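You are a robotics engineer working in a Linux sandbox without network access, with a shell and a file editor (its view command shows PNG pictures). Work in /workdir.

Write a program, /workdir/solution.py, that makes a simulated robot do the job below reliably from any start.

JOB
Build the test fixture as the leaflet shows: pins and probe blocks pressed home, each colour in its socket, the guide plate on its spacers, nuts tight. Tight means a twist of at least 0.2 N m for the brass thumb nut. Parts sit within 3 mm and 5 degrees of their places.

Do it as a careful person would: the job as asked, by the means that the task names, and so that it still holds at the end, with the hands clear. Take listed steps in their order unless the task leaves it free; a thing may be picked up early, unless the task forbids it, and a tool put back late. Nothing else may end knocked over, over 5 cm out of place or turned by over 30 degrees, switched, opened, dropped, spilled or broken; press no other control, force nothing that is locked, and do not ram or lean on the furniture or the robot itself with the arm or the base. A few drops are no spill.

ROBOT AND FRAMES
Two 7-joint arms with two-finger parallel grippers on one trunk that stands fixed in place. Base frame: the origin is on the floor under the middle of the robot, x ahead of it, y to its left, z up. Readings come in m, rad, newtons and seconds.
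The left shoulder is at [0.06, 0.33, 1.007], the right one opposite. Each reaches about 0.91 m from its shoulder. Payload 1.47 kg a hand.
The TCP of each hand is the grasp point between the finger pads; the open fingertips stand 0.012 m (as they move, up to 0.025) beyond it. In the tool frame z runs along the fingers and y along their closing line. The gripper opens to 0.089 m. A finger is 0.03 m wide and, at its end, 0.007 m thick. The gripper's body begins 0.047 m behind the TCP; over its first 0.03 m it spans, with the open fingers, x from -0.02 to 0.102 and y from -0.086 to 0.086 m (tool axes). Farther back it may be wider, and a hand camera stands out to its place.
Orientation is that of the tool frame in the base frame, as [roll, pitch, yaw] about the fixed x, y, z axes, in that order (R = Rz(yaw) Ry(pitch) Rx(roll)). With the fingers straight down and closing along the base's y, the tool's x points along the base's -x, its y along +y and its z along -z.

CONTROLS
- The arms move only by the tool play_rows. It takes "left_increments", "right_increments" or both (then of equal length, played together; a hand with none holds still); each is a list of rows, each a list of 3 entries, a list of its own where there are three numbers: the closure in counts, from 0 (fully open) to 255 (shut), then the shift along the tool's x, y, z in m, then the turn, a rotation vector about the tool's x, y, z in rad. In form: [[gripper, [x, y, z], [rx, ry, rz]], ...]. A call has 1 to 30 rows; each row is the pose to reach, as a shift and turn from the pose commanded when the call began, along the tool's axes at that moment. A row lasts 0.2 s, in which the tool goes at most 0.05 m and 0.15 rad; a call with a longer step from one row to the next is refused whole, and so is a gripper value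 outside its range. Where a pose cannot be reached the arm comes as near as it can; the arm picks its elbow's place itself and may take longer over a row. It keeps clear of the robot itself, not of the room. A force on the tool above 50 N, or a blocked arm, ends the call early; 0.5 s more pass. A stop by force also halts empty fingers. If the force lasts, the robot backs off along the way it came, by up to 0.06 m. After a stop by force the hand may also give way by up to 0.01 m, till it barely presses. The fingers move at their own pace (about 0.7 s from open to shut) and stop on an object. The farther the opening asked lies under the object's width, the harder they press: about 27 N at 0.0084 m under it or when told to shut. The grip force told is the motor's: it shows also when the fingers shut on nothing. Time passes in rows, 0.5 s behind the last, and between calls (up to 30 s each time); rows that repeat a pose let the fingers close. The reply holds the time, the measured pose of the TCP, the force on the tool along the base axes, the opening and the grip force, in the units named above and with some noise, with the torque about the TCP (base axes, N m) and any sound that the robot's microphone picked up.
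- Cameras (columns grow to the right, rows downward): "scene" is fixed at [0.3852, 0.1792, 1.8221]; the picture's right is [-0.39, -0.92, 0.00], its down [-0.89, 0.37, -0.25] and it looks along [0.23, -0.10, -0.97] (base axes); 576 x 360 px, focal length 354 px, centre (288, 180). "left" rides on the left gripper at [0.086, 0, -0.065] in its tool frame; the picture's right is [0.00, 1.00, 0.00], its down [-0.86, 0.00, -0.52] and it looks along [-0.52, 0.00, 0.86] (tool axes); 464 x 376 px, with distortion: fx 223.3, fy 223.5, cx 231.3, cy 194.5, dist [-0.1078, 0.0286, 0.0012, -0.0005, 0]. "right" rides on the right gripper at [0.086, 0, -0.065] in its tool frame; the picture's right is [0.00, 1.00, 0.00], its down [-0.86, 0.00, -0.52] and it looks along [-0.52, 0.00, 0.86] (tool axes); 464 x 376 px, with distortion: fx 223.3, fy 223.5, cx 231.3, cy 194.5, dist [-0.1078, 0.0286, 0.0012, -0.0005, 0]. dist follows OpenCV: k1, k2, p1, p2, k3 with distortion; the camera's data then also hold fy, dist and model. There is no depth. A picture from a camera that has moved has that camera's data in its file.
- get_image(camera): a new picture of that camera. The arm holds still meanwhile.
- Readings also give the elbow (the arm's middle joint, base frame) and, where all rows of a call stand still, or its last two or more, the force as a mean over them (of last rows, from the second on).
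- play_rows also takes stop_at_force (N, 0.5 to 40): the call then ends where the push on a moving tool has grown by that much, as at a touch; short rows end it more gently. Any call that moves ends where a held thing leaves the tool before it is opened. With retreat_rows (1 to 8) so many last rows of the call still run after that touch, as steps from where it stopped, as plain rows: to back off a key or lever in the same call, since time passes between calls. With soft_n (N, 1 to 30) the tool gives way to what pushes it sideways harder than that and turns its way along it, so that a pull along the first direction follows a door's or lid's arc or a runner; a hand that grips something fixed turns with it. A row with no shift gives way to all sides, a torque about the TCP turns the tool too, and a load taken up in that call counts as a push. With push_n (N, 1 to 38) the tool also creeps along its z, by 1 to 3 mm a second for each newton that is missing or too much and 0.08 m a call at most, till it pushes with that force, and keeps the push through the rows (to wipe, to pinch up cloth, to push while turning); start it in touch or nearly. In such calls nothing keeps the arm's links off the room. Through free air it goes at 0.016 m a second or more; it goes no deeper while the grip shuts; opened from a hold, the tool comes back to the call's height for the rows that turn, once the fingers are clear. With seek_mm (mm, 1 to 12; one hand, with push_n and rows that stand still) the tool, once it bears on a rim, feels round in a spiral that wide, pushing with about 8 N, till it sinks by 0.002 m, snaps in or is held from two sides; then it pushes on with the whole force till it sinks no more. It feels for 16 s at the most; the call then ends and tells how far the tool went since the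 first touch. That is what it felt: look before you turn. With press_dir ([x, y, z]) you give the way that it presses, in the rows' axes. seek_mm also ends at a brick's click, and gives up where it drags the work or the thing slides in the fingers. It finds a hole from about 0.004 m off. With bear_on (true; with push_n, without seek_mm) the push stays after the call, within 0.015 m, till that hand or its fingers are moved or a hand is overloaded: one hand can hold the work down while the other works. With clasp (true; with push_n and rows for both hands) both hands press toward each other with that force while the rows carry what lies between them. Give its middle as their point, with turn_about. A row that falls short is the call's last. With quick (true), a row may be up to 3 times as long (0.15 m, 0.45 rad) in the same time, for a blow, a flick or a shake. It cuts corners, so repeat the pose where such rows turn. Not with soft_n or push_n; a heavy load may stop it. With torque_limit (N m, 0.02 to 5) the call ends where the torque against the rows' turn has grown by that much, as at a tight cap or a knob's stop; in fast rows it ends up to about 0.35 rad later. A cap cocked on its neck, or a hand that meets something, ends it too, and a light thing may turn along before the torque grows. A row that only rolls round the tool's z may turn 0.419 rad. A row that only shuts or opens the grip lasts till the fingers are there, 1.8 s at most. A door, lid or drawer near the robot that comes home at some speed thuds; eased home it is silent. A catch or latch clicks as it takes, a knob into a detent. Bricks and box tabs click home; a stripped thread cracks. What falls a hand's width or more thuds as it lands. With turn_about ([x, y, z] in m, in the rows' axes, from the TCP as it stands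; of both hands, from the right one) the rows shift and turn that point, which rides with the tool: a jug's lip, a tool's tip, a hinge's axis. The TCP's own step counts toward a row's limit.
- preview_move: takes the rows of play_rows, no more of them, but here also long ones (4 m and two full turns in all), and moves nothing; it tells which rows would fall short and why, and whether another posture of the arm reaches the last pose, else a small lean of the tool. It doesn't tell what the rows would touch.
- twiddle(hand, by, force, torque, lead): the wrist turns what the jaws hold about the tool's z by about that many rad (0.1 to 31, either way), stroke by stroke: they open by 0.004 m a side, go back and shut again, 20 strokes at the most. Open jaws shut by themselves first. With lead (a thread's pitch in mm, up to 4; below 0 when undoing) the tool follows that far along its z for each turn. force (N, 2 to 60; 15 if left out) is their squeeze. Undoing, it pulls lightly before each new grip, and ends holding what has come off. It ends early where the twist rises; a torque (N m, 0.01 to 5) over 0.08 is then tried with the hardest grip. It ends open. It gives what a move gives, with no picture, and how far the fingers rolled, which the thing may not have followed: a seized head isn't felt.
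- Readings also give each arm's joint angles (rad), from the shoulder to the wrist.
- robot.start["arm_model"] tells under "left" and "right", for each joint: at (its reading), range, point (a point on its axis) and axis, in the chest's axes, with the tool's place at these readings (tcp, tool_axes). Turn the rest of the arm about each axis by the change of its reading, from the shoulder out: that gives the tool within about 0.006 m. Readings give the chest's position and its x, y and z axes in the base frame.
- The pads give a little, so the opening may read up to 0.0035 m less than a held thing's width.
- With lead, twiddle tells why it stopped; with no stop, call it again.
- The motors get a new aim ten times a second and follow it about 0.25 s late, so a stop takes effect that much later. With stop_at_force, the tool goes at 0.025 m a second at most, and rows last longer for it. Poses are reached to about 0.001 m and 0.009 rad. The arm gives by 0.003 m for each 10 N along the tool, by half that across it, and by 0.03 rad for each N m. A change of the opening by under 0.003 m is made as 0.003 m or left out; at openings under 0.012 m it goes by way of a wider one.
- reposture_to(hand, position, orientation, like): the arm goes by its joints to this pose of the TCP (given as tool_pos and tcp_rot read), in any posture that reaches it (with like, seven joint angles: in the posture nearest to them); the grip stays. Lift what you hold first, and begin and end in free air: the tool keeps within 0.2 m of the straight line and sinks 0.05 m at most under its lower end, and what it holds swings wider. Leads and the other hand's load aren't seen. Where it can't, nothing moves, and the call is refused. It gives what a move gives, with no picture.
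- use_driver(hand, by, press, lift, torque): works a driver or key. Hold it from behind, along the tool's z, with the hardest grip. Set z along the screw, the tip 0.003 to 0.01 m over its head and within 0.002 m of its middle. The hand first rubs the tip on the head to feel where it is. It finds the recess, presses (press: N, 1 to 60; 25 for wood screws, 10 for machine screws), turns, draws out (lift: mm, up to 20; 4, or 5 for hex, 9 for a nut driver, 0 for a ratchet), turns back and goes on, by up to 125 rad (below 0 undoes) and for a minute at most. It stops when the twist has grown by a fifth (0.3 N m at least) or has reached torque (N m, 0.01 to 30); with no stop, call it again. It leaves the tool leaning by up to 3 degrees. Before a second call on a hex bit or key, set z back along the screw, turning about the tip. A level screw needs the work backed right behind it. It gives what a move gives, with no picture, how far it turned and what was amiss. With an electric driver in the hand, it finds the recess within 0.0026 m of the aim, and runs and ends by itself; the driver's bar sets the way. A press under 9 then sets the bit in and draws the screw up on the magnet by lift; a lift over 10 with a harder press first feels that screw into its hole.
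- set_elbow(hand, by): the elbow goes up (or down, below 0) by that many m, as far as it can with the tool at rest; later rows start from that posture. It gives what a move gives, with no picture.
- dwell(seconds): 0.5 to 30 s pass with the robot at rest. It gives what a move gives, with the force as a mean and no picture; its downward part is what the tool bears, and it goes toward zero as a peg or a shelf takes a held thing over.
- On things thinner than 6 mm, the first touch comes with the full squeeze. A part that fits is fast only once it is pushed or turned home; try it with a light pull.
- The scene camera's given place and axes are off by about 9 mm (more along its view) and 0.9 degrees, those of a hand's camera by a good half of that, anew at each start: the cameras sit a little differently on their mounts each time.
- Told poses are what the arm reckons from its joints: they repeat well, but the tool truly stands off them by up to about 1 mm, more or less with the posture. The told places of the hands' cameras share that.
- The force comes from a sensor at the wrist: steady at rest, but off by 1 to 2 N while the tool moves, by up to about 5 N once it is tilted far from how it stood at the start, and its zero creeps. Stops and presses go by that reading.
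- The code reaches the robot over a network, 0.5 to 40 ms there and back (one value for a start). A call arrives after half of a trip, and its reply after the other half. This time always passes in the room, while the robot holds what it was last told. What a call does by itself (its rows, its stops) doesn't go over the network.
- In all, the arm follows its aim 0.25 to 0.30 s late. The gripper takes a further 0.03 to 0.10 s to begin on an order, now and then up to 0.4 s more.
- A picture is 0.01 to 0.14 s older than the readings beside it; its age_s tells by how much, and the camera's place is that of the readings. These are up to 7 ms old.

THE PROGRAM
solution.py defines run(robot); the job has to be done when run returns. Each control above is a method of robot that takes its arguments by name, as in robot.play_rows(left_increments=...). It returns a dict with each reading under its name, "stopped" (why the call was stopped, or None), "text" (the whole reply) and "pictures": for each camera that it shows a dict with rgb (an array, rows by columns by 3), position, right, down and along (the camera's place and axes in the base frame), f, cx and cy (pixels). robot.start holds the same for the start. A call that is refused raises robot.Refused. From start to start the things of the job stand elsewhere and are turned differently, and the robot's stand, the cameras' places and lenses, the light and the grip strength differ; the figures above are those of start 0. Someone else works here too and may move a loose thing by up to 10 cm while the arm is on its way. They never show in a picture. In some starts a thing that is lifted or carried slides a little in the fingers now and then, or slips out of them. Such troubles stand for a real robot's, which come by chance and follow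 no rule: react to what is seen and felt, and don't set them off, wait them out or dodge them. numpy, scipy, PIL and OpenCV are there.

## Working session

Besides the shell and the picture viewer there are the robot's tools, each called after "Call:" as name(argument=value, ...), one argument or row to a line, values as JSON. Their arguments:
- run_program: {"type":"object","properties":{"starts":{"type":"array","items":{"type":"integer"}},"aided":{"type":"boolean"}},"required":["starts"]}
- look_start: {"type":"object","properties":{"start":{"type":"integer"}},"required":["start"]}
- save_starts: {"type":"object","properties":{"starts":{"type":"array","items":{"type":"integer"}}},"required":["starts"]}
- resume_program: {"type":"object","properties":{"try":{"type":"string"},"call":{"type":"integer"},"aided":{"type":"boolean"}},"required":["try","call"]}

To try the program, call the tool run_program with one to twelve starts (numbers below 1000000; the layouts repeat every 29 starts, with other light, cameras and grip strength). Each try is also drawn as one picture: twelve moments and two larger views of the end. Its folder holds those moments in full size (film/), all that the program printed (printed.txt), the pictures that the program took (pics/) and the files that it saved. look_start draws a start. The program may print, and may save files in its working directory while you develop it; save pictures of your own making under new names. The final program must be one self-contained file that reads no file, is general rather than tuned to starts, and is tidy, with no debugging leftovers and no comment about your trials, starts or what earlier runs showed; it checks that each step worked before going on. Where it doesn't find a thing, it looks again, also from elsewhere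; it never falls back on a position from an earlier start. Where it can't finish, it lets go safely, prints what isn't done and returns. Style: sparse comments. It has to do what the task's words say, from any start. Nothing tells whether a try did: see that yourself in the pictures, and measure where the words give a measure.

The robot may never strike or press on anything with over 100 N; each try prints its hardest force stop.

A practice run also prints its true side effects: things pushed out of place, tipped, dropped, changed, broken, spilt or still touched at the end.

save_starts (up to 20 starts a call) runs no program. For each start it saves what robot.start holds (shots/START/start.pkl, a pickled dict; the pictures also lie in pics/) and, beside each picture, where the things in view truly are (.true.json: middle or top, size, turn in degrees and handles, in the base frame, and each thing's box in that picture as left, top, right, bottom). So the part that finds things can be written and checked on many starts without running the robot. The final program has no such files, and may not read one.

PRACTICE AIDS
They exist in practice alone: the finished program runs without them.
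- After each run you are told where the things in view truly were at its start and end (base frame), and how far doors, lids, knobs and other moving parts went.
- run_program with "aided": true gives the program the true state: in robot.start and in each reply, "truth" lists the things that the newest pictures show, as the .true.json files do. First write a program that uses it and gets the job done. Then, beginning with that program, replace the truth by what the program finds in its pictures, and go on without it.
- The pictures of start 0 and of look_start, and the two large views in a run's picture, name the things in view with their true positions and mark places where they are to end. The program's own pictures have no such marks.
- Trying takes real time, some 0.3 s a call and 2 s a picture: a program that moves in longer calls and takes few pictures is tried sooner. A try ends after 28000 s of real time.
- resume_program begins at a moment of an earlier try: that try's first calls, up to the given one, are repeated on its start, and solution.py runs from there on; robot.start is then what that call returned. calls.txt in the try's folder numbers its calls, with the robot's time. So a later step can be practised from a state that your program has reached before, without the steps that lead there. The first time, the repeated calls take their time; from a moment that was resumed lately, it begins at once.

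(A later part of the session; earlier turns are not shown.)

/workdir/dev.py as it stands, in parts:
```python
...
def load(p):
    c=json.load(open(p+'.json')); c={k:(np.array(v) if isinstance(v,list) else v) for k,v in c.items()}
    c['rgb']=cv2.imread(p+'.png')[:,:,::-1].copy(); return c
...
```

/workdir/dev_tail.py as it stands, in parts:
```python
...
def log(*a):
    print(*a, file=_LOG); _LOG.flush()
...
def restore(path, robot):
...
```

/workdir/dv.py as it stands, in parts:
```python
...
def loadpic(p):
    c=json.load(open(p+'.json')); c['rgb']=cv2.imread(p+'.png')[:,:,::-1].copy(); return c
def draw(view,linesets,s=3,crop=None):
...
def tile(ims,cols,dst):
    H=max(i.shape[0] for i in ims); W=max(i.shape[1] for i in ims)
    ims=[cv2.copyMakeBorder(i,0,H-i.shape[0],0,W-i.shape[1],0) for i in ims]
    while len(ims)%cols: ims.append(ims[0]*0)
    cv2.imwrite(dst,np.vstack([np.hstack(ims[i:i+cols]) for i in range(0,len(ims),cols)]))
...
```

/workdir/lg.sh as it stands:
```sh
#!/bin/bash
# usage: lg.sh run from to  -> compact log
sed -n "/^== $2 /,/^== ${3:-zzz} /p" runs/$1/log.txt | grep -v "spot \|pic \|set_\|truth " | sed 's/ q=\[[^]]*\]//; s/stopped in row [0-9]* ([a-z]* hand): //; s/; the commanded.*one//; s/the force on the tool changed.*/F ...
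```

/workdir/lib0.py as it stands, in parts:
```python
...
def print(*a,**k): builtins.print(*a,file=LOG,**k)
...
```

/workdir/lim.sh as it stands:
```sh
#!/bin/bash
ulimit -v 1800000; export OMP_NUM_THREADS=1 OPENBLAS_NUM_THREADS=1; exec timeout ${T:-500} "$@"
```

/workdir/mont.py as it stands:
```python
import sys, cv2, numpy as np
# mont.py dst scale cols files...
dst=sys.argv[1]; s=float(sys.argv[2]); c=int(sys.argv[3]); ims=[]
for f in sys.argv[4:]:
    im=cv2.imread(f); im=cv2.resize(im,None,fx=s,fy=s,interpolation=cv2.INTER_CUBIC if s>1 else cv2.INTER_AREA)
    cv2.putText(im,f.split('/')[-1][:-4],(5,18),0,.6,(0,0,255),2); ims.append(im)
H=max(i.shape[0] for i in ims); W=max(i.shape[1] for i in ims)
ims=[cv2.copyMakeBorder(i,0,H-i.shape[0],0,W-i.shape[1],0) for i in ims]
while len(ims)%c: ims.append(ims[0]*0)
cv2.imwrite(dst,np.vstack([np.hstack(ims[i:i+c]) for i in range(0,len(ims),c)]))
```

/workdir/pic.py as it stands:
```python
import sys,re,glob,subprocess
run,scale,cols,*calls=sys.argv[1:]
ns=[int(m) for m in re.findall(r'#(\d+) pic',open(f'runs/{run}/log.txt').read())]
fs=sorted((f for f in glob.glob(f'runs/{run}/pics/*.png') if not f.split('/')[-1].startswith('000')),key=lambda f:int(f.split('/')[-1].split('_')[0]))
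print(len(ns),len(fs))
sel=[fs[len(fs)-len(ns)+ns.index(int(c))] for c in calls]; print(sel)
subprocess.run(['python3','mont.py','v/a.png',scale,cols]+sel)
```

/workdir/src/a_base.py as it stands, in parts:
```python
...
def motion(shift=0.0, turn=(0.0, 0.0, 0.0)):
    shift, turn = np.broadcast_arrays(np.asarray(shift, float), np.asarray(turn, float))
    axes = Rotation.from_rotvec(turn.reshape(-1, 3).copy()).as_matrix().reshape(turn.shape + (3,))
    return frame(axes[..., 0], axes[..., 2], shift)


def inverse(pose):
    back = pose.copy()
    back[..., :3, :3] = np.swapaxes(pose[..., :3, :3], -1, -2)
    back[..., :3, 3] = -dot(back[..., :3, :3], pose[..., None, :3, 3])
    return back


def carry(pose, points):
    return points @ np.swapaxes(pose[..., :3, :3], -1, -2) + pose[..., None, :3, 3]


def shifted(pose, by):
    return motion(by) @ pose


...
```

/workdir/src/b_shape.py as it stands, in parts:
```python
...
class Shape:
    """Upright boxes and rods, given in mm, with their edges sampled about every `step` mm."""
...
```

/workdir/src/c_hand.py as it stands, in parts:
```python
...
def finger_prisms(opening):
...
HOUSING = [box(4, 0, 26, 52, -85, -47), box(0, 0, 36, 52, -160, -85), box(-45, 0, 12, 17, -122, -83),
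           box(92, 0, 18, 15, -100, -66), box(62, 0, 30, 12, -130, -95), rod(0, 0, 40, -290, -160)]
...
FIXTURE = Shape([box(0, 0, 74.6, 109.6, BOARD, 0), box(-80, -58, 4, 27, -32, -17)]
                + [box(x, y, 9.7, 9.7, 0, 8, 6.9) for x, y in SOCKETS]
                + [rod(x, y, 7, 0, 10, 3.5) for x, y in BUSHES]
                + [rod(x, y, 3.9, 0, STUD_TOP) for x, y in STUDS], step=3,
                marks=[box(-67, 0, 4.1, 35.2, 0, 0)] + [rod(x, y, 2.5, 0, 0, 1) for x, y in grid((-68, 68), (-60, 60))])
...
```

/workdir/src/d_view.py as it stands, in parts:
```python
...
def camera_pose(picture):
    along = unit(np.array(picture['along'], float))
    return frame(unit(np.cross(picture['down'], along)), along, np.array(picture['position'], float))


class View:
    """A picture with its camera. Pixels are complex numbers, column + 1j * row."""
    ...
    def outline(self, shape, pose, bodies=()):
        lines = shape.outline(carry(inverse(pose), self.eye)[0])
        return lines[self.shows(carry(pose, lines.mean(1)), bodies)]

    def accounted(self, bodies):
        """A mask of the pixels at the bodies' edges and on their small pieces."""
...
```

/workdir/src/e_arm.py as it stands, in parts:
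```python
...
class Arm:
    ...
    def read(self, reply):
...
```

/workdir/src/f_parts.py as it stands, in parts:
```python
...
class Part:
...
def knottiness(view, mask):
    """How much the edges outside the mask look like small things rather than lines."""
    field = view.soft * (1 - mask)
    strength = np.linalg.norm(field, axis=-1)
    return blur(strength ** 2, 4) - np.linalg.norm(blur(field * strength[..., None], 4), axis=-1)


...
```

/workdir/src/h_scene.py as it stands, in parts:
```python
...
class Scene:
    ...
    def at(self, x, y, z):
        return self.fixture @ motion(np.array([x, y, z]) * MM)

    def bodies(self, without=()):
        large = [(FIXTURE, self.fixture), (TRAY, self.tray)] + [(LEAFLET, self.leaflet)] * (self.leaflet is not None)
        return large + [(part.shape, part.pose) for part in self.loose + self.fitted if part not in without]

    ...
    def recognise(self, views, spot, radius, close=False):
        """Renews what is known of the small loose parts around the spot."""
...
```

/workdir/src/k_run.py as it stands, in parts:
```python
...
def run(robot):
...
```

```bash
cd /workdir && for s in 15 18 23; do grep -B14 "shoulder" runs/032_start$s/log.txt | grep -v pic | sed 's/ q=\[[^]]*\]//; s/stopped in row.*asked.*/FORCE/' | cut -c1-130 | grep -v "set_\|fixture" ; done | head -90
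```

```text
      truth confirm [ 0.  -0.5  3. ] tilt 1 vs 0
   confirm pin [-0.4 -0.9  0.2] [-1.  -1.1 -0. ] 0.44
  #246 t=397 l play 12 p=[0.7142, 0.1002, 0.8891] op=0.0182 F=[0.2, 0.2, 0.0]  
  #247 t=398 l play 1 p=[0.7142, 0.0999, 0.8893] op=0.0182 F=[0.2, 0.2, 0.0]  
  #249 t=400 l play 2 p=[0.7142, 0.1004, 0.8785] op=0.0182 F=[0.5, 0.2, 0.4]  
  #250 t=401 l play 2 stop_at_force=4 p=[0.714, 0.1005, 0.8612] op=0.0182 F=[0.4, 0.2, 0.0]  
  #251 t=402 l play 1 p=[0.7147, 0.1005, 0.8619] op=0.004 F=[1.4, 0.3, 0.2]  
  #252 t=403 l play 2 p=[0.7149, 0.1005, 0.8599] op=0.004 F=[0.2, 1.7, 4.7]  
  #253 t=404 l play 2 p=[0.7148, 0.1004, 0.8581] op=0.004 F=[-1.9, 2.4, 8.6]  
  #254 t=405 l play 2 p=[0.7151, 0.1005, 0.8571] op=0.004 F=[-2.6, 2.1, 12.2]  
  #255 t=406 l play 2 p=[0.7148, 0.1004, 0.8528] op=0.004 F=[-0.8, 2.3, 12.1]  snap
   shoulder -0.9 1
--
  #305 t=464 r play 1 p=[0.6805, -0.0598, 0.8817] op=0.0221 F=[0.2, -0.3, 0.3]  
      truth confirm [-0.1 -0.9  2.6] tilt 1 vs 0
   confirm pin [0.4 1.1 0.1] [ 2.4  1.4 -0. ] 0.35
  #307 t=468 r play 14 p=[0.6755, -0.0404, 0.8874] op=0.0182 F=[0.5, 0.0, 0.4]  
  #308 t=469 r play 1 p=[0.6756, -0.0406, 0.8877] op=0.0182 F=[0.5, 0.0, 0.4]  
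  #310 t=470 r play 2 p=[0.6753, -0.0409, 0.8775] op=0.0182 F=[0.2, -0.4, 0.6]  
  #311 t=471 r play 2 stop_at_force=4 p=[0.6756, -0.0403, 0.8608] op=0.0182 F=[0.3, -0.2, 0.2]  
  #312 t=472 r play 1 p=[0.6753, -0.0406, 0.8613] op=0.004 F=[-0.6, 0.1, 1.7]  
  #313 t=473 r play 2 p=[0.6753, -0.0405, 0.8597] op=0.004 F=[-1.8, -0.8, 5.4]  
  #314 t=474 r play 2 p=[0.6753, -0.0404, 0.8579] op=0.004 F=[-3.0, -2.3, 9.6]  
  #315 t=475 r play 2 p=[0.6751, -0.0406, 0.853] op=0.004 F=[-1.8, -1.6, 9.1]  snap
   shoulder 0.3 1
      truth confirm [0.1 0.  3.5] tilt 2 vs 0
   confirm pin [-0.1 -1.4  0.4] [-1.1  0.4 -0. ] 0.49
  #149 t=239 l play 14 p=[0.6654, 0.0488, 0.8887] op=0.018 F=[-0.1, -0.3, 0.1]  
  #150 t=240 l play 1 p=[0.6652, 0.0487, 0.8886] op=0.018 F=[-0.3, 0.0, 0.0]  
  #152 t=241 l play 2 p=[0.6649, 0.049, 0.8791] op=0.018 F=[-0.2, 0.0, 0.2]  
  #153 t=242 l play 2 stop_at_force=4 p=[0.6651, 0.049, 0.8621] op=0.018 F=[-0.1, 0.2, 0.4]  
  #154 t=243 l play 1 p=[0.6649, 0.049, 0.8624] op=0.0041 F=[-0.9, 0.1, 1.0]  
  #155 t=244 l play 2 p=[0.6651, 0.049, 0.8605] op=0.0041 F=[-2.3, 0.6, 5.1]  
  #156 t=245 l play 2 p=[0.6651, 0.0492, 0.8589] op=0.0041 F=[-4.0, 0.3, 8.9]  
  #157 t=246 l play 2 p=[0.665, 0.0488, 0.8576] op=0.0041 F=[-3.6, 0.9, 13.6]  
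  #158 t=247 l play 2 p=[0.6646, 0.0494, 0.8534] op=0.0041 F=[-2.1, 0.0, 12.9]  snap
   shoulder -0.5 1
--
      truth confirm [0.5 1.2 2.3] tilt 2 vs 0
   confirm pin [0.2 1.4 0.2] [1.4 0.9 0. ] 0.41
  #211 t=324 r play 14 p=[0.6257, -0.0904, 0.8887] op=0.0177 F=[0.3, -0.4, -0.1]  
  #213 t=326 r play 1 p=[0.6259, -0.0903, 0.889] op=0.0177 F=[0.2, -0.3, -0.2]  
  #215 t=328 r play 2 p=[0.6254, -0.0904, 0.8793] op=0.0177 F=[0.3, -0.6, 0.1]  
  #216 t=329 r play 2 stop_at_force=4 p=[0.6252, -0.0904, 0.8621] op=0.0177 F=[-0.2, -0.2, -0.2]  
  #217 t=330 r play 1 p=[0.6257, -0.0909, 0.8622] op=0.0041 F=[-0.6, -0.2, -0.3]  
  #218 t=331 r play 2 p=[0.6257, -0.0908, 0.8604] op=0.0041 F=[-1.1, -1.3, 3.9]  
  #219 t=332 r play 2 p=[0.6257, -0.0907, 0.8588] op=0.0041 F=[-2.0, -2.8, 8.6]  
  #220 t=333 r play 2 p=[0.6258, -0.0905, 0.8573] op=0.0041 F=[-3.3, -2.3, 13.2]  
  #221 t=334 r play 2 p=[0.6253, -0.0904, 0.8533] op=0.0041 F=[-0.4, -1.5, 11.3]  snap
   shoulder -0.7 1
  #492 t=667 l play 1 p=[0.664, 0.0704, 0.8816] op=0.022 F=[0.2, -0.5, 0.0]  
      truth confirm [0.5 2.  4. ] tilt 1 vs 0
   confirm pin [ 0.3 -1.1  0.3] [-0.3 -1.3 -0. ] 0.46
  #494 t=670 l play 13 p=[0.6651, 0.048, 0.8869] op=0.018 F=[0.4, 0.0, 0.3]  
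  #495 t=671 l play 1 p=[0.6652, 0.0482, 0.8869] op=0.018 F=[0.3, -0.2, 0.3]  
  #497 t=672 l play 2 p=[0.6651, 0.0482, 0.8768] op=0.018 F=[0.3, -0.2, 0.4]  
  #498 t=673 l play 2 stop_at_force=4 p=[0.6648, 0.0487, 0.8589] op=0.018 F=[0.3, -0.4, 0.3]  
  #499 t=675 l play 1 p=[0.6648, 0.0488, 0.86] op=0.004 F=[-0.3, -0.4, 2.4]  
  #500 t=676 l play 2 p=[0.6649, 0.0488, 0.8587] op=0.004 F=[-2.2, 0.4, 6.4]  
  #501 t=676 l play 2 p=[0.6649, 0.0488, 0.8567] op=0.004 F=[-4.0, 0.7, 10.8]  
  #502 t=677 l play 2 p=[0.6648, 0.0494, 0.8517] op=0.004 F=[-2.5, 0.6, 10.6]  snap
   shoulder 0.7 1
--
      truth confirm [0.3 2.6 4.8] tilt 2 vs 0
   confirm pin [-0.4  1.9  0.2] [ 0.6 -1.7 -0. ] 0.39
  #545 t=736 r play 15 p=[0.626, -0.0905, 0.8882] op=0.0176 F=[0.3, 0.7, 0.2]  
  #546 t=737 r play 1 p=[0.626, -0.0906, 0.8881] op=0.0176 F=[0.0, 0.8, 0.3]  
  #548 t=738 r play 2 p=[0.6262, -0.0903, 0.8786] op=0.0176 F=[0.4, 0.7, 0.2]  
  #549 t=739 r play 2 stop_at_force=4 p=[0.6268, -0.0906, 0.861] op=0.0176 F=[0.3, 0.9, 0.4]  
  #550 t=740 r play 1 p=[0.6269, -0.0906, 0.8612] op=0.0176 F=[0.1, 1.0, 0.7]  
  #551 t=741 r play 1 p=[0.6253, -0.09, 0.8623] op=0.0176 F=[0.1, 0.9, 0.2]  
  #552 t=742 r play 1 p=[0.6254, -0.0899, 0.8624] op=0.004 F=[0.3, 1.3, 0.5]  
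  #553 t=743 r play 2 p=[0.6258, -0.0899, 0.8607] op=0.004 F=[-1.0, 1.3, 4.7]  
  #554 t=744 r play 2 p=[0.6254, -0.0899, 0.8588] op=0.004 F=[-1.9, 0.5, 9.0]  
  #555 t=745 r play 2 p=[0.6255, -0.0902, 0.8539] op=0.004 F=[-2.1, 1.1, 9.1]  snap
   shoulder 0.0 1
```

```bash
cd /workdir; for s in 15 21 18 17 23; do echo "#### $s"; grep "^==\|>> plan\|revised\|shoulder\|turns\|stance" runs/032_start$s/log.txt | sed -n '/^== 2 /,$p' | sed 's/>> plan //; s/ block//; s/\[ */[/; s/\. \+/,/g; s/\.\]/]/; s/ call [0-9]*//; s/ real.*//' | awk '/^==/{printf "\n%s:",$2" "$3; next}{printf " %s;",$0}' | sed 's/  */ /g' | cut -c1-900; echo; done
```

```text
#### 15

2 t=478: blue [-8,-155,-37] lS8.4[a-40 x-8 d-1]; blue [-17,91,16] lG1.0[a5 x-4 d4];
3 t=537: blue [9,-303,-37] rS8.5[a80 x-4 d-5]; blue [19,-91,16] rG1.0[a10 x4 d4];
4 t=606: blue [61,-384,-43] rS7.2[a90 x-12 d4]; blue [19,-91,16] rG0.8[a10 x-0 d4];
5 t=660: red [-150,-117,-37] rS5.4[a80 x-4 d4]; red [10,-365,-38] rR7.7[a-90 x4 d5]; red [-150,-116,-37] lS6.1[a80 x-4 d4]; red [-18,91,16] lG0.9[a10 x-0 d4];
6 t=776: red [-45,-226,-37] rS9.1[a80 x-4 d-3]; red [18,-91,16] rG1.1[a5 x-8 d5];
7 t=851: red [-113,-62,-37] rR16.7END[a90 x4 d4]; red [-152,-113,-37] lS5.3[a80 x-4 d4]; red [-18,92,16] lG0.4[a0 x-0 d5];
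8 t=950: yellow [111,109,-37] lR18.1skew30[a130 x-4 d-3]; yellow [-151,-116,-37] lS4.6[a80 x-4 d4]; yellow [-18,91,16] lG0.3[a0 x4 d5];
9 t=1038: yellow [-137,-176,-37] rS5.2[a80 x-4 d4]; yellow [19,-91,16] rG0.4[a5 x-0 d5];
10 t=1115: yellow [-97,-357,-38] rS6.0[a80 x-4 d4]; yellow [19,-91,16] rG0.7[a5 x-0 d5];
11 t=1177: spacer [-142,-52,-29] rG0.6[a15 x-8 d6];
12 t=1208: spacer [-151,62,-30] rG0.4[a15 x0 d7];
13 t=1246: spacer [-145,26,-30] rG0.1[a0 x-0 d4];
14 t=1282: spacer [-175,237,-29] lG0.9[a15 x-0 d6];
15 t=1326: plate [55,256,-34] lG0.1[a0 x4 d-8];
16 t=1353: nut [-132,120,-37] lG1.3[a30 x-8 d4]; >> stance right [18,4.8 6.98]; turns 6.0 True;
17 t=1574: nut [-90,238,-37] lG1.1[a0 x8 d7]; >> stance left [0,4.01 9.25]; turns 6.1 True;
18 t=1710: nut [-176,307,-37] lR0.6[a0 x-0 d5]; nut [-150,44,-39] lG0.6[a0 x4 d5]; >> stance left [0,4.36 9.42]; turns 6.04 True;
19 t=1858: nut [-157,383,-43] lG0.5[a10 x-4 d7]; >> stance left [12,5.32 7.85]; turns 6.32 True;
20 t=2105: >> stance right [18,4.8 6.98]; turns 0.16 True; >> stance left [0,4.01 9.25]; turns 0.08 True; >> stance left [0,4.36 9.42]; turns 0.08 True; >> stance left [12,5.32 7.85]; turns 0.08 True;
end t=2227:

#### 21

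2 t=596: blue [-150,-115,-36] rS4.5[a80 x-4 d4]; blue [19,-89,17] lG1.5[a5 x4 d5];
3 t=662: blue [15,-356,-37] rS4.4[a80 x-4 d4]; blue [19,-90,17] rG0.5[a5 x-0 d5];
4 t=726: blue [-150,-319,-37] rS4.1[a80 x-4 d4]; blue [20,-91,16] rG0.3[a0 x-0 d5];
5 t=780: red [-154,-68,-36] rR7.4[a-90 x-0 d5]; red [-152,-113,-37] rS4.3[a80 x-4 d4]; red [19,-90,17] rG0.6[a5 x4 d5];
6 t=859: red [-99,-312,-37] rS5.1[a80 x-4 d4t]; red [20,-90,17] rG0.3[a0 x-4 d5];
7 t=910: red [136,-312,-37] rS4.1[a80 x-4 d4]; red [19,-89,17] rG0.4[a0 x-0 d5];
8 t=971: yellow [30,-146,-36] rR10.4[a-100 x-0 d-4]; yellow [-149,-75,-37] rS4.3[a80 x-4 d4]; yellow [19,-90,15] rG0.5[a5 x4 d5];
9 t=1052: yellow [72,-335,-37] rS5.7[a-50 x-4 d-0]; yellow [18,-89,16] rG0.3[a0 x-0 d5];
10 t=1103: yellow [-166,-229,-37] rS4.0[a80 x-4 d4]; yellow [19,-92,15] rG0.4[a0 x-0 d5];
11 t=1174: spacer [-144,-18,-29] rG0.1[a5 x-0 d4];
12 t=1210: spacer [-147,68,-29] rG0.1[a0 x-0 d4];
13 t=1245: spacer [-101,298,-30] rG0.7[a30 x-0 d5];
14 t=1277: spacer [-129,360,-30] lG0.8[a0 x-0 d4];
15 t=1319: plate [55,256,-34] lG0.1[a0 x4 d-8];
16 t=1342: nut [126,49,-37] lG1.5[a15 x-8 d6]; >> stance right [0,3.32 8.46]; turns 6.1 True;
17 t=1458: nut [-116,191,-38] rG0.6[a5 x-0 d5]; >> stance right [0,3.05 8.12]; turns 6.02 True;
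18 t=1569: nut [-49,230,-38] lG1.0[a0 x-0 d5]; >> stance left [0,4.28 9.51]; turns 6.14 True;
19 t=1701: nut [-168,161,-38] lG1.1[a0 x-0 d5]; >> stance left [0,4.01 9.25]; turns 6.16 True;
20 t=1862: >> stance right [0,3.32 8.46]; turns 0.08 True; >> stance right [0,3.05 8.12]; turns 0.08 True; >> stance right [0,3.23 8.46]; turns 0.08 True; >> stance left [0,4.01 9.16]; turns 0.08 True;
end t=1977:

#### 18

2 t=336: blue [-200,-215,-45] rS7.7[a80 x0 d-3]; blue [18,-90,16] rG1.0[a-5 x-4 d5];
3 t=399: blue [-172,-113,-36] rS4.0[a80 x-4 d4]; blue [18,-89,16] rG0.4[a0 x-0 d5];
4 t=454: blue [-129,-278,-38] rS7.3[a80 x-4 d-5]; blue [19,-91,16] rG0.3[a0 x-0 d5];
5 t=501: red [-103,-71,-38] rS5.3[a80 x-4 d4]; red [18,-91,17] rG0.4[a0 x4 d5];
6 t=558: red [156,-115,-39] rG2.2[a15 x-4 d4];
7 t=589: red [140,-263,-37] rR7.5[a100 x-0 d4]; red [-150,-134,-37] rS4.3[a80 x-4 d4]; red [19,-90,16] rG0.5[a0 x-0 d5];
8 t=664: yellow [13,-136,-36] rS4.5[a80 x-4 d4]; yellow [18,-90,17] rG0.5[a0 x4 d5];
9 t=729: yellow [-132,186,-37] rS4.3[a80 x-4 d4]; yellow [19,-90,16] rG0.3[a0 x-0 d5];
10 t=781: yellow [-51,-241,-37] rS6.6[a80 x-4 d-3]; yellow [19,-90,16] rG0.4[a0 x-0 d5];
11 t=835: spacer [-167,33,-29] rG0.1[a10 x0 d7];
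12 t=872: spacer [-154,122,-30] rG0.1[a0 x-0 d4];
13 t=912: spacer [-196,122,-38] rG0.1[a10 x0 d5];
14 t=948: spacer [-169,-62,-30] rG0.7[a15 x8 d3];
15 t=984: plate [55,256,-34] lG0.8[a0 x4 d-8];
16 t=1018: nut [112,120,-37] lG1.3[a150 x8 d4]; >> stance right [0,3.32 8.55]; turns 6.08 True;
17 t=1145: nut [-194,218,-45] rG0.4[a0 x8 d7]; revised 0.0 [0.5878 0.0714 0.8572]; >> stance right [0,3.05 8.2 ]; turns 6.1 True;
18 t=1277: nut [-162,333,-38] rG1.0[a20 x-12 d6]; >> stance right [0,3.32 8.46]; turns 6.1 True;
19 t=1388: nut [-141,390,-45] lG1.1[a5 x-0 d5]; >> stance left [0,4.1 9.25]; turns 6.07 True;
20 t=1516: >> stance right [0,3.32 8.55]; turns 0.08 True; >> stance right [0,3.05 8.2 ]; turns 0.08 True; >> stance right [0,3.32 8.46]; turns 0.08 True; >> stance left [0,4.1 9.25]; turns 0.08 True;
end t=1626:

#### 17

2 t=764: blue [114,-106,-37] rR7.8[a90 x4 d5]; blue [-130,183,-37] rS5.0[a80 x-4 d4]; blue [19,-90,16] rG0.5[a0 x4 d5];
3 t=830: blue [70,-263,-37] rS6.6[a80 x-4 d-2]; blue [19,-89,17] rG0.5[a0 x-0 d5];
4 t=889: blue [-171,-103,-37] rS6.3[a80 x-0 d-0]; blue [18,-90,16] rG0.3[a0 x-0 d5];
5 t=941: red [105,95,-37] lR8.8[a-90 x-4 d5]; red [-132,185,-37] rS5.3[a80 x-4 d4]; red [18,-90,17] rG0.3[a0 x-0 d5];
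6 t=1030: red [-111,-167,-36] rS5.1[a80 x-4 d4]; red [18,-89,17] rG0.5[a0 x-4 d5];
7 t=1085: red [12,-347,-36] rS4.4[a80 x-4 d4]; red [19,-89,16] rG0.5[a0 x-0 d5];
8 t=1138: yellow [1,-189,-37] lR10.4[a-90 x-0 d-1]; yellow [-149,-154,-37] rS5.7[a80 x-4 d4]; yellow [20,-90,17] rG0.5[a0 x4 d5];
9 t=1230: yellow [-117,-303,-37] lS6.5[a-40 x-4 d-1]; yellow [-18,90,16] lG0.3[a0 x-0 d5];
10 t=1293: yellow [-69,-350,-37] rS6.0[a80 x-4 d4]; yellow [19,-89,17] rG0.5[a0 x-4 d5];
11 t=1359: spacer [-112,19,-30] rG0.1[a0 x-0 d4];
12 t=1399: spacer [-176,282,-30] rG0.2[a15 x-0 d7];
13 t=1437: spacer [-2,386,-37] lG0.8[a-5 x-0 d4]; spacer [-60,-91,16] lG0.1[a0 x-0 d4]; spacer [-201,335,-46] lS6.6[a60 x0 d-1t]; revised 4.1 [0.5266 0.1204 0.8195]; revised 50.0 [0.5266 0.1204 0.8195]; revised 50.0 [0.5266 0.1204 0.8195]; revised 50.0 [0.5266 0.1204 0.8195]; revised 50.0 [0.5266 0.1204 0.8195]; revised 50.0 [0.5266 0.1204 0.8195]; revised 50.0 [0.5266 0.1204 0.8195]; spacer [-203,334,-45] rR16.1skew30[a-110 x12 d5]; spacer [-124,185,-38] rS6.4[a80 x-4 d3]; revised 4.0 [0.5604 -0.06 0.8195]; spacer [18,-90,17] rG0.2[a0 x-4 d4]; revised 2.1 [0.4854 -0.0611 0.8195]; revised 3.1 [0.5604 -0.06 0.8195]; spacer [18,-89,16] rG0.2[a0 x4 d4]; revised 2.1 [0.4854 -0.0611 0.8195]; revised 3.1 [0.5604 -0.06 0.8195]; spacer [16,-90,16] rG0.2[a0 x4 d4]; revised 2.0 [0.4854 -0.0611 0.8195]; revised 3.1 [0.5266 0.1204 0.8195]; spacer [-16,91,16] rG0.3[a-15 x4 d6]; revised 2.5 [0.4854 -0

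#### 23

2 t=747: blue [151,-306,-40] rR9.7[a120 x-8 d4]; blue [-111,187,-37] rS4.9[a80 x-4 d4]; blue [17,-91,16] rG1.0[a-5 x-4 d5];
3 t=835: blue [-106,-154,-37] rS8.3skew15[a80 x-4 d4]; blue [17,-90,16] rG0.4[a0 x-0 d5];
4 t=888: blue [59,-304,-37] rS6.1[a80 x-4 d-2]; blue [19,-92,16] rG0.3[a0 x-0 d5];
5 t=938: red [-154,110,-37] rS4.3[a80 x-4 d4]; red [18,-91,16] rG0.4[a0 x-0 d5];
6 t=988: red [-199,-1,-45] rR11.5[a-100 x-8 d-1t]; red [-150,107,-37] rS4.6[a80 x-4 d4]; red [18,-90,16] rG0.5[a0 x-4 d5];
7 t=1077: red [-172,-250,-37] rS4.2[a80 x-4 d4]; red [18,-90,16] rG0.5[a0 x-0 d5];
8 t=1130: yellow [-128,-34,-37] rR9.6[a90 x4 d5t]; yellow [-148,106,-37] rS4.6[a80 x-4 d4]; yellow [17,-90,16] rG0.7[a0 x4 d5];
9 t=1205: yellow [-162,-154,-37] rS4.1[a80 x-4 d4]; yellow [18,-90,16] rG0.3[a0 x-0 d5];
10 t=1260: yellow [-108,-383,-43] rS6.0[a80 x-4 d-0]; yellow [17,-89,16] rG0.5[a0 x-4 d5];
11 t=1329: spacer [-170,165,-30] rG0.1[a0 x-0 d4];
12 t=1364: spacer [-167,288,-29] rG0.2[a15 x0 d4];
13 t=1416: spacer [-179,387,-38] rG0.6[a30 x-0 d7];
14 t=1451: spacer [8,391,-39] lG0.1[a0 x-0 d4];
15 t=1493: plate [56,256,-34] lG0.1[a0 x4 d-8];
16 t=1526: nut [-122,6,-36] rG1.0[a10 x-0 d5]; revised 0.0 [0.7016 -0.1137 0.8549]; >> stance right [0,3.32 8.55]; turns 6.13 True;
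17 t=1673: nut [-107,235,-38] rG0.4[a5 x-0 d5]; >> stance right [0,3.05 8.2 ]; turns 6.06 True;
18 t=1781: nut [122,58,-37] lG2.7[a15 x-12 d6]; >> stance left [0,4.36 9.6 ]; turns 6.06 True;
19 t=1899: nut [-197,222,-42] lR25.4[a80 x4 d6]; nut [-198,228,-41] lR25.6[a80 x4 d6]; nut [-150,6,-33] lR26.3[a-80 x-4 d6]; nut [-151,5,-33] lR25.2[a90 x-0 d9]; nut [-150,45,-34] lR26.3[a110 x-0 d4]; nut [-148,39,-39] rG1.2[a15 x-0 d4]; nut [-149,45,-31] rG13.9skew30[a-30 x-4 d4]; yellow [-164,10,-37] rRAKE16.3[a46 x7 d-16t]; nut [-148,44,-33] rR0.8[a90 x-0 d4]; nut [-149,83,-33] rR26.1[a90 x-4 d2]; nut [-151,4,-33] rR0.2[a90 x-0 d7]; nut [-149,42,-33] lR26.3[a-80 x-4 d7]; nut [-149,85,-34] lR25.8[a110 x-8 d4]; nut [-150,3,-34] lR5.9END[a90 x-12 d5]; nut [-151,5,-34] lR4.4[a-90 x-12 d5t]; nut [-150,104,-34] lR25.5[a100 x-0 d7]; revised 25.6 [0.5153 0.1639 0.7683]; revised 25.7 [0.6353 0.1635 0.7683]; nut [-161,34,-41] lRAKE31.6[a-106 x19 d-12t]; nut [-164,33,-43] lRAKE30.3[a87 x28 d-10t]; nut [-165,30,-51] lRAKE32.1[a-94 x-27 d-11t]; nut [-14,190,-33] lR25.7[a70 x0 d4];
```

```bash
cd /workdir && V=1 W=170 ./lg.sh 032_start17 13 | head -110 | grep -v "play 1 "
```

```text
== 13 call 1005 t=1437 real=2893
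  #1006 t=1439 r play 10 p=[0.5292, 0.352, 0.8185] op=0.0888 F=[-1.7, -1.7, -0.4]  
  #1009 t=1444 r play 15 p=[0.4912, 0.3822, 0.8228] op=0.0888 F=[-1.5, -1.6, -0.7]  
   seen [('spacer', [-2.0, 386.0, -37.0], 0.81)]
>> plan spacer [ -2. 386. -37.] lG0.8[a-5 x-0 d4]
  #1012 t=1457 r play 23 p=[0.2275, -0.5, 1.0547] op=0.0888 F=[-0.4, -1.1, -1.3]  
  #1016 t=1463 l play 11 p=[0.5438, 0.4181, 0.8322] op=0.0288 F=[-0.1, -0.3, 0.5]  
   confirm spacer [0.2 0.2 0.3] [-1.1  1.1 -0. ] 0.82
  #1019 t=1465 l play 2 p=[0.5442, 0.4188, 0.8185] op=0.0288 F=[0.0, -0.3, 0.5]  
  #1020 t=1467 l play 2 stop_at_force=5 p=[0.5437, 0.4191, 0.7872] op=0.0288 F=[-0.1, -0.2, 0.5]  
   approach off [-0.2  0.3  0. ]
  #1022 t=1469 l play 2 p=[0.544, 0.4188, 0.8122] op=0.0184 F=[-0.2, -0.4, 0.1]  
  #1023 t=1472 l play 13 p=[0.4872, -0.06, 0.9024] op=0.0184 F=[-0.1, -0.4, 0.3]  
   in hand [0.2 0.5 0. ] [-1.   0.2 -0. ] 0.61
   fixture [-0.1  0.2 -0. ] [0.   0.   0.01] 0.65 2023
  #1029 t=1478 l play 3 stop_at_force=4 p=[0.4881, -0.0602, 0.8479] op=0.0184 F=[1.2, 0.4, 0.2] FORCE
   lowered 7.5 [-0.1  0.4]
  #1030 t=1494 l play 3 push_n=5 seek_mm=3 p=[0.4856, -0.0585, 0.8406] op=0.0184 F=[1.2, -0.7, 0.7] it sank and bears again, or is held from two sides 
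   pressed 0.2 [-2.6  2.1]
  #1032 t=1497 l play 3 p=[0.4855, -0.0585, 0.886] op=0.0253 F=[-0.2, -0.2, 0.4]  
   confirm spacer [-3.1  1.3  0.2] [-0.7  0.3  0. ] 0.47
>> plan spacer [-60. -91.  16.] lG0.1[a0 x-0 d4]
  #1035 t=1505 l play 17 p=[0.4845, -0.0604, 0.8858] op=0.0292 F=[-0.1, -0.3, 0.5]  
   confirm spacer [ 0.4 -0.1 -0.3] [0.1 1.2 0. ] 0.35
  #1039 t=1508 l play 3 p=[0.4849, -0.0604, 0.9315] op=0.0292 F=[0.2, -0.6, 0.5]  
  #1040 t=1510 l play 5 p=[0.4406, -0.0531, 0.8818] op=0.0888 F=[0.0, -0.3, 0.4]  
  #1044 t=1514 l play 8 p=[0.465, -0.0633, 0.8939] op=0.0888 F=[0.0, -0.5, 0.3]  
   seen []
  #1047 t=1520 l play 11 p=[0.3372, 0.3166, 0.8159] op=0.0888 F=[0.1, -0.4, 0.4]  
  #1050 t=1524 l play 10 p=[0.3676, 0.3475, 0.8295] op=0.0888 F=[0.1, -0.4, 0.3]  
   seen [('spacer', [-201.0, 335.0, -46.0], 0.66)]
>> plan spacer [-201.  335.  -46.] lS6.6[a60 x0 d-1t]
  #1053 t=1532 l play 17 p=[0.3572, 0.3657, 0.8258] op=0.0237 F=[-0.1, -0.4, 0.2]  
   confirm spacer [-0.3 -0.   0.3] [-0.  -0.2  1. ] 0.46
  #1056 t=1533 l play 2 p=[0.3573, 0.3652, 0.8123] op=0.0237 F=[0.0, -0.6, 0.3]  
  #1057 t=1535 l play 2 stop_at_force=5 p=[0.3569, 0.3654, 0.7807] op=0.0237 F=[0.3, -0.4, 0.7]  
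   approach off [ 0.2 -0.   0.6]
  #1059 t=1537 l play 2 p=[0.3568, 0.3655, 0.8056] op=0.0173 F=[0.3, -0.3, 0.2]  
  #1060 t=1542 l play 19 p=[0.5323, 0.1418, 0.8449] op=0.0173 F=[-0.1, -0.4, 0.3]  
   in hand [-0.   0.   2.5] [-0.  -2.8 -0.2] 0.71
   fixture [-1.6 -0.1 -0.1] [ 0.    0.   -0.71] 0.56 2602
   revised 4.1 [0.5266 0.1204 0.8195]
  #1063 t=1546 l play 6 p=[0.5271, 0.1425, 0.8435] op=0.0173 F=[-0.1, -0.6, 0.2]  
   in hand [0.2 0.  0.8] [-0.  -0.6 -0.8] 0.73
   fixture [ 0.2  0.  -0. ] [ 0.    0.   -0.71] 0.6 2893
  #1067 t=1549 l play 2 stop_at_force=4 p=[0.5272, 0.1423, 0.8335] op=0.0173 F=[-0.2, -0.1, 1.2] FORCE
   lowered 3.0 [0.2 0.1]
  #1068 t=1550 l play 2 p=[0.5269, 0.142, 0.8455] op=0.0173 F=[0.0, -0.4, 0.1]  
   revised 50.0 [0.5266 0.1204 0.8195]
  #1069 t=1553 l play 4 p=[0.5267, 0.1425, 0.8424] op=0.0173 F=[-0.1, -0.5, 0.4]  
   in hand [0.1 0.  0.6] [-0.1 -0.4 -0.3] 0.73
   fixture [0.  0.1 0. ] [ 0.   0.  -0.8] 0.61 2911
  #1073 t=1556 l play 2 stop_at_force=4 p=[0.5267, 0.1421, 0.8338] op=0.0173 F=[-0.2, -0.4, 0.9] FORCE
   lowered 3.7 [-0.3 -0.2]
  #1074 t=1557 l play 2 p=[0.5271, 0.1422, 0.8464] op=0.0173 F=[0.3, -0.5, 0.0]  
   revised 50.0 [0.5266 0.1204 0.8195]
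  #1075 t=1561 l play 5 p=[0.5272, 0.1422, 0.8427] op=0.0173 F=[0.1, -0.4, 0.3]  
   in hand [ 0.3  0.  -0.1] [ 0.1  0.1 -0.9] 0.76
   fixture [-0.1 -0.   0.2] [ 0.    0.   -0.83] 0.61 2915
  #1079 t=1564 l play 2 stop_at_force=4 p=[0.5273, 0.1422, 0.8337] op=0.0173 F=[-0.1, -0.2, 1.1] FORCE
   lowered 3.4 [0.4 0. ]
  #1080 t=1564 l play 2 p=[0.5274, 0.142, 0.8455] op=0.0173 F=[0.1, -0.4, 0.2]  
   revised 50.0 [0.5266 0.1204 0.8195]
  #1081 t=1567 l play 4 p=[0.5264, 0.1417, 0.8421] op=0.0173 F=[0.0, -0.2, 0.2]  
   in hand [ 0.  0. -0.] [ 0.1  0.  -0.1] 0.76
   fixture [-0.   0.  -0.3] [ 0.    0.   -0.73] 0.6 2958
  #1085 t=1570 l play 2 stop_at_force=4 p=[0.5268, 0.1422, 0.8339] op=0.0173 F=[-0.1, -0.1, 1.0] FORCE
   lowered 4.0 [-0.  0.]
  #1086 t=1571 l play 2 p=[0.5268, 0.1422, 0.8457] op=0.0173 F=[-0.3, -0.3, 0.1]  
   revised 50.0 [0.5266 0.1204 0.8195]
  #1087 t=1575 l play 5 p=[0.5265, 0.1422, 0.8423] op=0.0173 F=[0.1, -0.5, 0.2]  
   in hand [ 0.2 -0.  -0.1] [ 0.1  0.1 -0.9] 0.79
   fixture [-0.  -0.2  0.1] [ 0.    0.   -0.74] 0.6 2908
  #1091 t=1578 l play 2 stop_at_force=4 p=[0.5266, 0.1421, 0.8339] op=0.0173 F=[0.0, 0.0, 1.0] FORCE
   lowered 3.6 [-0.2  0.1]
  #1092 t=1579 l play 2 p=[0.5273, 0.1424, 0.8459] op=0.0173 F=[-0.1, -0.5, 0.0]  
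   revised 50.0 [0.5266 0.1204 0.8195]
  #1093 t=1583 l play 5 p=[0.5265, 0.1422, 0.8416] op=0.0173 F=[-0.4, -0.8, -0.2]  
   in hand [0.2 0.  0. ] [ 0.2  0.1 -0.7] 0.8
```

```bash
cd /workdir && cat > st.py <<'EOF'
import sys,re,glob
rows={}
for f in sorted(sum((glob.glob(f'runs/{r}*/log.txt') for r in sys.argv[1:]),[])):
    t=open(f).read()
    for blk in t.split('>> plan ')[1:]:
        head=blk.split('\n')[0]; m=re.search(r'\] +[lr](RAKE|G|S|R)',head)
        if not m: continue
        name=head.split('[')[0].split()[-1]; blk=blk.split('>> stance')[0].split('\n== ')[0]
        lo=re.findall(r'lowered (\S+)',blk); pr=re.findall(r'pressed (\S+) (\[.*\])',blk); co=re.findall(r'confirm .*\] (\S+)\n',blk); ih=re.findall(r'in hand .*\] (\S+)\n',blk)
        rows.setdefault((name,m[1]),[]).append('/'.join(lo[:1])+(('>'+pr[0][0]) if pr else '')+':'+','.join(co))
for k,v in sorted(rows.items()): print(k,len(v),' '.join(v))
EOF
python3 st.py 032
```

```text
('block', 'G') 45 8.7>1.0:0.53 8.7>0.5:0.36 8.6>0.8:0.39 7.2>0.2:0.47 9.9>2.7:0.4 8.2>0.5:0.54 8.8>1.0:0.52 8.6>1.4:0.42 8.5>0.5:0.45 8.2>0.3:0.47 8.3>0.9:0.49 8.6>0.6:0.49 8.0>1.5:0.47 8.1>0.5:0.44 8.4>1.2:0.45 7.8>1.2:0.45 8.5>0.4:0.43 9.2>1.0:0.45 8.7>0.6:0.46 7.7>0.0:0.42 9.0>0.8:0.43 8.0>0.9:0.41 6.4>-0.4:0.51 8.2>1.0:0.43 8.5>1.6:0.41 8.0>1.3:0.43 8.1>0.9:0.44 8.1>0.8:0.51 8.8>1.0:0.44 8.1>0.8:0.42 8.7>0.9:0.35 8.5>0.7:0.42 9.2>1.4:0.37 8.2>-0.1:0.44 8.4>0.6:0.37 7.9>0.0:0.45 7.7>0.4:0.47 8.3>0.5:0.49 8.0>0.5:0.45 8.4>0.8:0.48 8.0>0.7:0.48 8.5>0.7:0.47 8.9>0.8:0.52 7.4>0.6:0.51 10.9>2.9:0.51
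('block', 'R') 19 -0.0:0.63,0.61 0.1:0.43,0.44 0.5:0.48 -0.4:0.55,0.53 0.4:0.43,0.48 0.1:0.65,0.65 0.7:0.51,0.53 0.6:0.54,0.53 0.7:0.63,0.65 0.1:0.53,0.55 0.2:0.45,0.44 0.3:0.51,0.43 1.1:0.43,0.48 0.4:0.46,0.51 3.4:0.5,0.45 0.2:0.46,0.47 1.3:0.55,0.48 0.8:0.59,0.61 0.5:0.46,0.51
('block', 'RAKE') 4 :0.47 :0.46 :0.5 :0.21
('block', 'S') 45 -1.4:0.51,0.48 -1.0:0.41,0.49 0.1:0.51,0.52 :0.02 -2.1:0.5,0.37 -0.5:0.45,0.38 -2.0:0.48,0.41 -1.2:0.48,0.45 -1.8:0.5,0.39 -2.9:0.49,0.41 -1.4:0.57,0.36 -0.3:0.45,0.39 -0.0:0.48,0.43 -2.3:0.47,0.3 -0.4:0.53,0.32 0.7:0.54,0.35 -2.8:0.51,0.33 0.1:0.47,0.47 -0.5:0.52,0.27 -0.4:0.46,0.42 0.9:0.48,0.41 -1.1:0.54,0.49 -1.8:0.41,0.35 -0.6:0.52,0.33 -0.5:0.55,0.39 -1.9:0.44,0.31 -1.6:0.53,0.29 -0.6:0.48,0.38 -1.6:0.49,0.36 -1.0:0.43,0.31 -0.9:0.48,0.28 -0.9:0.51,0.28 -1.0:0.49,0.32 -1.6:0.39,0.24 0.0:0.57,0.46 0.5:0.47,0.24 -0.6:0.51,0.39 1.9:0.49,0.47 -0.8:0.47,0.39 -0.6:0.5,0.33 0.1:0.47,0.32 -0.5:0.49,0.29 2.0:0.41,0.36 -0.0:0.54,0.41 -0.1:0.54,0.32
('nut', 'G') 17 1.2:0.56,0.55 1.0:0.72,0.68 5.7>-0.9:0.65,0.67 1.9>1.9:0.74,0.71 1.1:0.67,0.69 4.7>-0.6:0.69,0.65 5.7>0.0:0.66,0.63 1.3:0.69,0.65 6.0>0.2:0.58,0.67 0.1:0.66,0.62 0.6:0.7,0.68 0.5:0.73,0.72 2.0>1.7:0.68,0.67 0.8:0.72,0.7 1.3:0.68,0.69 :0.32 :0.34
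('nut', 'R') 15 0.9:0.72,0.6 :0.54 -0.0:0.54,0.52 :0.37 0.1:0.45,0.42 :0.28 1.2:0.42,0.58 -0.2:0.59,0.47 0.2:0.47,0.39 0.3:0.45,0.51 0.2:0.41,0.33 :0.38 -0.1:0.52,0.65 5.5:0.47 0.9:0.69,0.72
('nut', 'RAKE') 3 :0.38 :0.38 :
('pin', 'G') 30 :0.35 5.8>2.6:0.29,0.37 :0.29 1.3:0.39,0.01 :-0.0 :0.56 0.2:0.49,0.44 0.7:0.47,0.35 2.3>1.0:0.59,0.13 2.6>1.1:0.35,0.1 :0.08 1.4:0.51,0.43 :0.06 1.7>1.1:0.36,0.06 1.6>1.2:0.52,0.37 3.7>1.2:0.5,0.49 1.1:0.34,0.41 1.2:0.37,0.01 1.8>1.2:0.49,0.14 2.0>1.0:0.37,0.08 7.5>7.3:0.31,0.13 3.0>1.2:0.54,0.15 3.5>1.0:0.47,0.43 0.5:0.48,0.34 2.9>1.1:0.52,0.15 2.8>0.8:0.51,0.12 5.9>4.0:0.47,0.27 :0.35 0.9:0.52,0.46 3.0>1.1:0.52,0.39
('pin', 'R') 13 -0.6:0.48,0.6 2.3:0.38,0.24 0.4:0.38,0.33 -0.5:0.4,0.44 -1.3:0.34,0.42 -3.9:0.55,0.18 0.0:0.31,0.41 :0.52 -3.6:0.41,0.29 0.2:0.51,0.48 -0.2:0.4,0.45 1.9:0.42,0.39 -0.6:0.45,0.41
('pin', 'RAKE') 11 :0.14 :0.5 :0.38 :0.29 :0.5 :0.33 :0.31 :0.39 :0.35 :0.39 :0.39
('pin', 'S') 3 2.0>1.1:0.54,0.47 2.2>1.3:0.5,0.32 3.1>0.7:0.52,0.38
('plate', 'G') 4 1.1:0.86 1.2:0.87 1.3:0.86 1.9>0.7:0.87
('spacer', 'G') 33 0.4:0.61 0.1:0.82 -0.2:0.8 -0.2:0.72 50.5>0.1:0.87 -0.7:0.86 7.5>0.2:0.82,0.47 :0.35 32.3>32.4:0.71,0.71 30.8>30.6:0.85,0.84 31.6>31.8:0.84,0.86 32.0>31.9:0.69,0.7 32.3>32.2:0.68,0.69 32.0>31.9:0.87,0.87 32.8>32.4:0.74,0.7 31.5>31.0:0.72,0.7 32.0>32.1:0.87,0.87 50.7>32.0:0.87,0.86 32.4>32.5:0.87,0.87 32.1>32.1:0.87,0.87 32.1>32.0:0.87,0.87 -0.1:0.72 -0.2:0.84 -0.5:0.64 -0.2:0.8 -0.2:0.8 0.2:0.8 -0.2:0.75 0.1:0.65 0.2:0.6 22.5>-0.1:0.84 -0.4:0.82 -1.0:0.88
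('spacer', 'R') 3 -0.3:0.48,0.63 -0.4:0.56,0.45 1.3:0.7,0.5
('spacer', 'S') 2 3.0:0.46,0.51 1.3:0.66,0.75
```

```bash
cd /workdir && W=200 ./lg.sh 032_start23 19 | head -50; grep -m1 "seen" runs/032_start23/log.txt | cut -c1-1200
```

```text
== 19 call 1279 t=1899 real=4143
   seen [('nut', [-197.0, 222.0, -42.0], 0.45)]
>> plan nut [-197.  222.  -42.] lR25.4[a80 x4 d6]
   confirm nut [-2.5  6.4 -0.1] [ 0.2 -1.8  3.5] 0.54
   seen [('nut', [-198.0, 228.0, -41.0], 0.49)]
>> plan nut [-198.  228.  -41.] lR25.6[a80 x4 d6]
   confirm nut [-1.1 -0.1 -0. ] [ 0.4 -3.6  4.7] 0.54
   approach off [ 0.2 -0.3 -0.5]
   in hand [-0.2 -0.1  0.1] [ 0.  -0.4  0.6] 0.43
   fixture [-0.3  1.   0.3] [ 0.    0.   -0.34] 0.66 897
   lowered -0.0 [0.2 0.6]
   confirm nut [ 0.3 -1.   0.1] [ 3.1 -1.4  3.8] 0.52
>> plan nut [-150.    6.  -33.] lR26.3[a-80 x-4 d6]
   confirm nut [ 1.2 -0.3 -0.3] [-1.8  0.8 -4.2] 0.37
   seen []
   seen [('nut', [-151.0, 5.0, -33.0], 0.4)]
>> plan nut [-151.    5.  -33.] lR25.2[a90 x-0 d9]
   confirm nut [ 1.5  0.5 -0.8] [ 2.6 -0.7 -4.6] 0.45
   approach off [-0.2 -0.6 -0.4]
   in hand [ 0.4  1.5 -0. ] [ 0.4 -0.1  0.3] 0.38
   fixture [-0.3  0.3 -0. ] [ 0.    0.   -0.33] 0.67 1022
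   lowered 0.1 [-0.3 -0.8]
   confirm nut [ 0.7 -1.5 -0.2] [ 3.1 -0.8 -4.6] 0.42
>> plan nut [-150.   45.  -34.] lR26.3[a110 x-0 d4]
   confirm nut [ 3.9 -0.1  0.1] [-4.9  1.2 -2.3] 0.28
   seen [('yellow block', [-162.0, 0.0, -35.0], 0.25)]
   seen []
   seen []
   seen [('pin', [100.0, -495.0, -46.0], 0.22)]
   seen []
   seen []
   seen []
   seen []
   seen [('yellow block', [-164.0, 10.0, -36.0], 0.26), ('spacer', [80.0, 411.0, -45.0], 0.41), ('pin', [92.0, -441.0, -47.0], 0.16), ('pin', [276.0, -441.0, -46.0], 0.28), ('pin', [99.0, -527.0, -37.
   seen []
   seen [('yellow block', [-165.0, -34.0, -40.0], 0.27)]
   seen []
   seen []
   seen []
   seen []
   seen [('nut', [-148.0, 39.0, -39.0], 0.38)]
>> plan nut [-148.   39.  -39.] rG1.2[a15 x-0 d4]
   confirm nut [ 1.9 -0.4  0.6] [ 0.8  1.1 -0.1] 0.32
   seen [('yellow block', [-159.0, 20.0, -33.0], 0.27)]
   seen []
   seen []
   seen []
   seen [('yellow block', [-164.0, -34.0, -48.0], 0.34)]
   seen []
   seen []
   seen [('nut', [-201.0, 229.0, -43.0], 0.49), ('spacer', [-179.0, 387.0, -38.0], 0.69), ('red block', [-198.0, -1.0, -45.0], 0.41), ('yellow block', [-162.0, 24.0, -36.0], 0.29), ('yellow block', [-162.0, -154.0, -37.0], 0.39), ('yellow block', [-109.0, -384.0, -45.0], 0.42), ('yellow block', [-160.0, -31.0, -34.0], 0.25), ('blue block', [-107.0, -153.0, -38.0], 0.44), ('nut', [-122.0, 6.0, -37.0], 0.75), ('spacer', [8.0, 392.0, -38.0], 0.82), ('nut', [-106.0, 236.0, -37.0], 0.69), ('blue block', [59.0, -304.0, -37.0], 0.4), ('yellow block', [-129.0, -34.0, -37.0], 0.54), ('pin', [75.0, 413.0, -45.0], 0.18), ('pin', [130.0, -347.0, -39.0], 0.24), ('red block', [108.0, -95.0, -37.0], 0.36), ('nut', [122.0, 58.0, -37.0], 0.69), ('pin', [95.0, -445.0, -42.0], 0.21), ('nut', [-160.0, -61.0, -34.0], 0.39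), ('spacer', [-166.0, 288.0, -29.0], 0.62), ('pin', [130.0, -4.0, -37.0], 0.25), ('red block', [-172.0, -250.0, -36.0], 0.27), ('blue block', [150.0, -306.0, -40.0], 0.27), ('spacer', [-170.0, 166.0, -31.0], 0.57), ('pin', [107.0, -595.0, -45.0], 0.36), ('pin', [82.0, -489.0, -46.0], 0.23), ('pin', [124.0, -575.0, -45.0], 0.18), ('pin', [82.0, -434.0, -48.0], 0.15)]
```

```bash
cd /workdir && cat >> dv.py <<'EOF'
import re as _re
def runview(run,call,sc):
    ns=[int(m) for m in _re.findall(r'#(\d+) pic',open(f'/workdir/runs/{run}/log.txt').read())]
    fs=sorted((f for f in glob.glob(f'/workdir/runs/{run}/pics/*.png') if not f.split('/')[-1].startswith('000')),key=lambda f:int(f.split('/')[-1].split('_')[0]))
    f=fs[len(fs)-len(ns)+ns.index(call)]; name=f.split('_')[-1][:-4]; c=loadpic(f[:-4]); arm=[a for a in sc.arms if a.name==name][0]
    c0=loadpic(f'/workdir/runs/{run}/pics/000_{name}'); 
    p0=motion(0,Rotation.from_euler('xyz',[np.pi,0,np.pi]).as_rotvec())
    st=pickle.load(open(f"/workdir/shots/{int(run.split('start')[1])%29}/start.pkl",'rb')); a0=Arm(type('R',(),dict(start=st))(),name)
    op=float(_re.findall(r'#%d t=.* op=(\S+)'%(call-1),open(f'/workdir/runs/{run}/log.txt').read())[0])
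    return View(c,shifted(camera_pose(c)@inverse(a0.mount),arm.bias),arm.mount,Shape(finger_prisms(op)+HOUSING[:1],50))
EOF
cat > r1.py <<'EOF'
from dv import *
import dv
dv.log=print
sc=restore('runs/032_start0/snap_0.pkl',None)
vs=[runview('032_start0',c,sc) for c in (408,411)]
sc.loose=[p for p in sc.loose if p.name!='pin']
p=Part('pin',sc.at(-20,-70,23)); p.sure=True; sc.loose.append(p)
sc.recognise(vs,p.place,.045,True)
ims=[draw(v,[carry(sc.fixture,v.outline(FIXTURE,sc.fixture))],2) for v in vs]
k=[cv2.resize(np.uint8(np.clip(knottiness(v,v.accounted(sc.bodies([p])))*800,0,255)),None,fx=2,fy=2) for v in vs]
cl=cv2.resize(sc.clear*255,None,fx=2,fy=2,interpolation=0)[::-1,::-1]
tile(ims+[np.dstack([a]*3) for a in k+[cl]],2,'v/a.png')
EOF
./lim.sh python3 r1.py
```

```text
      spot 9.00 [-20. -70.  23.] ('pin', np.float64(0.23))
      spot 0.20 [ -18. -104.   10.] ('pin', np.float64(0.25))
   seen [('pin', [-24.0, -81.0, 19.0], 0.23), ('pin', [-22.0, -97.0, 8.0], 0.25)]
```

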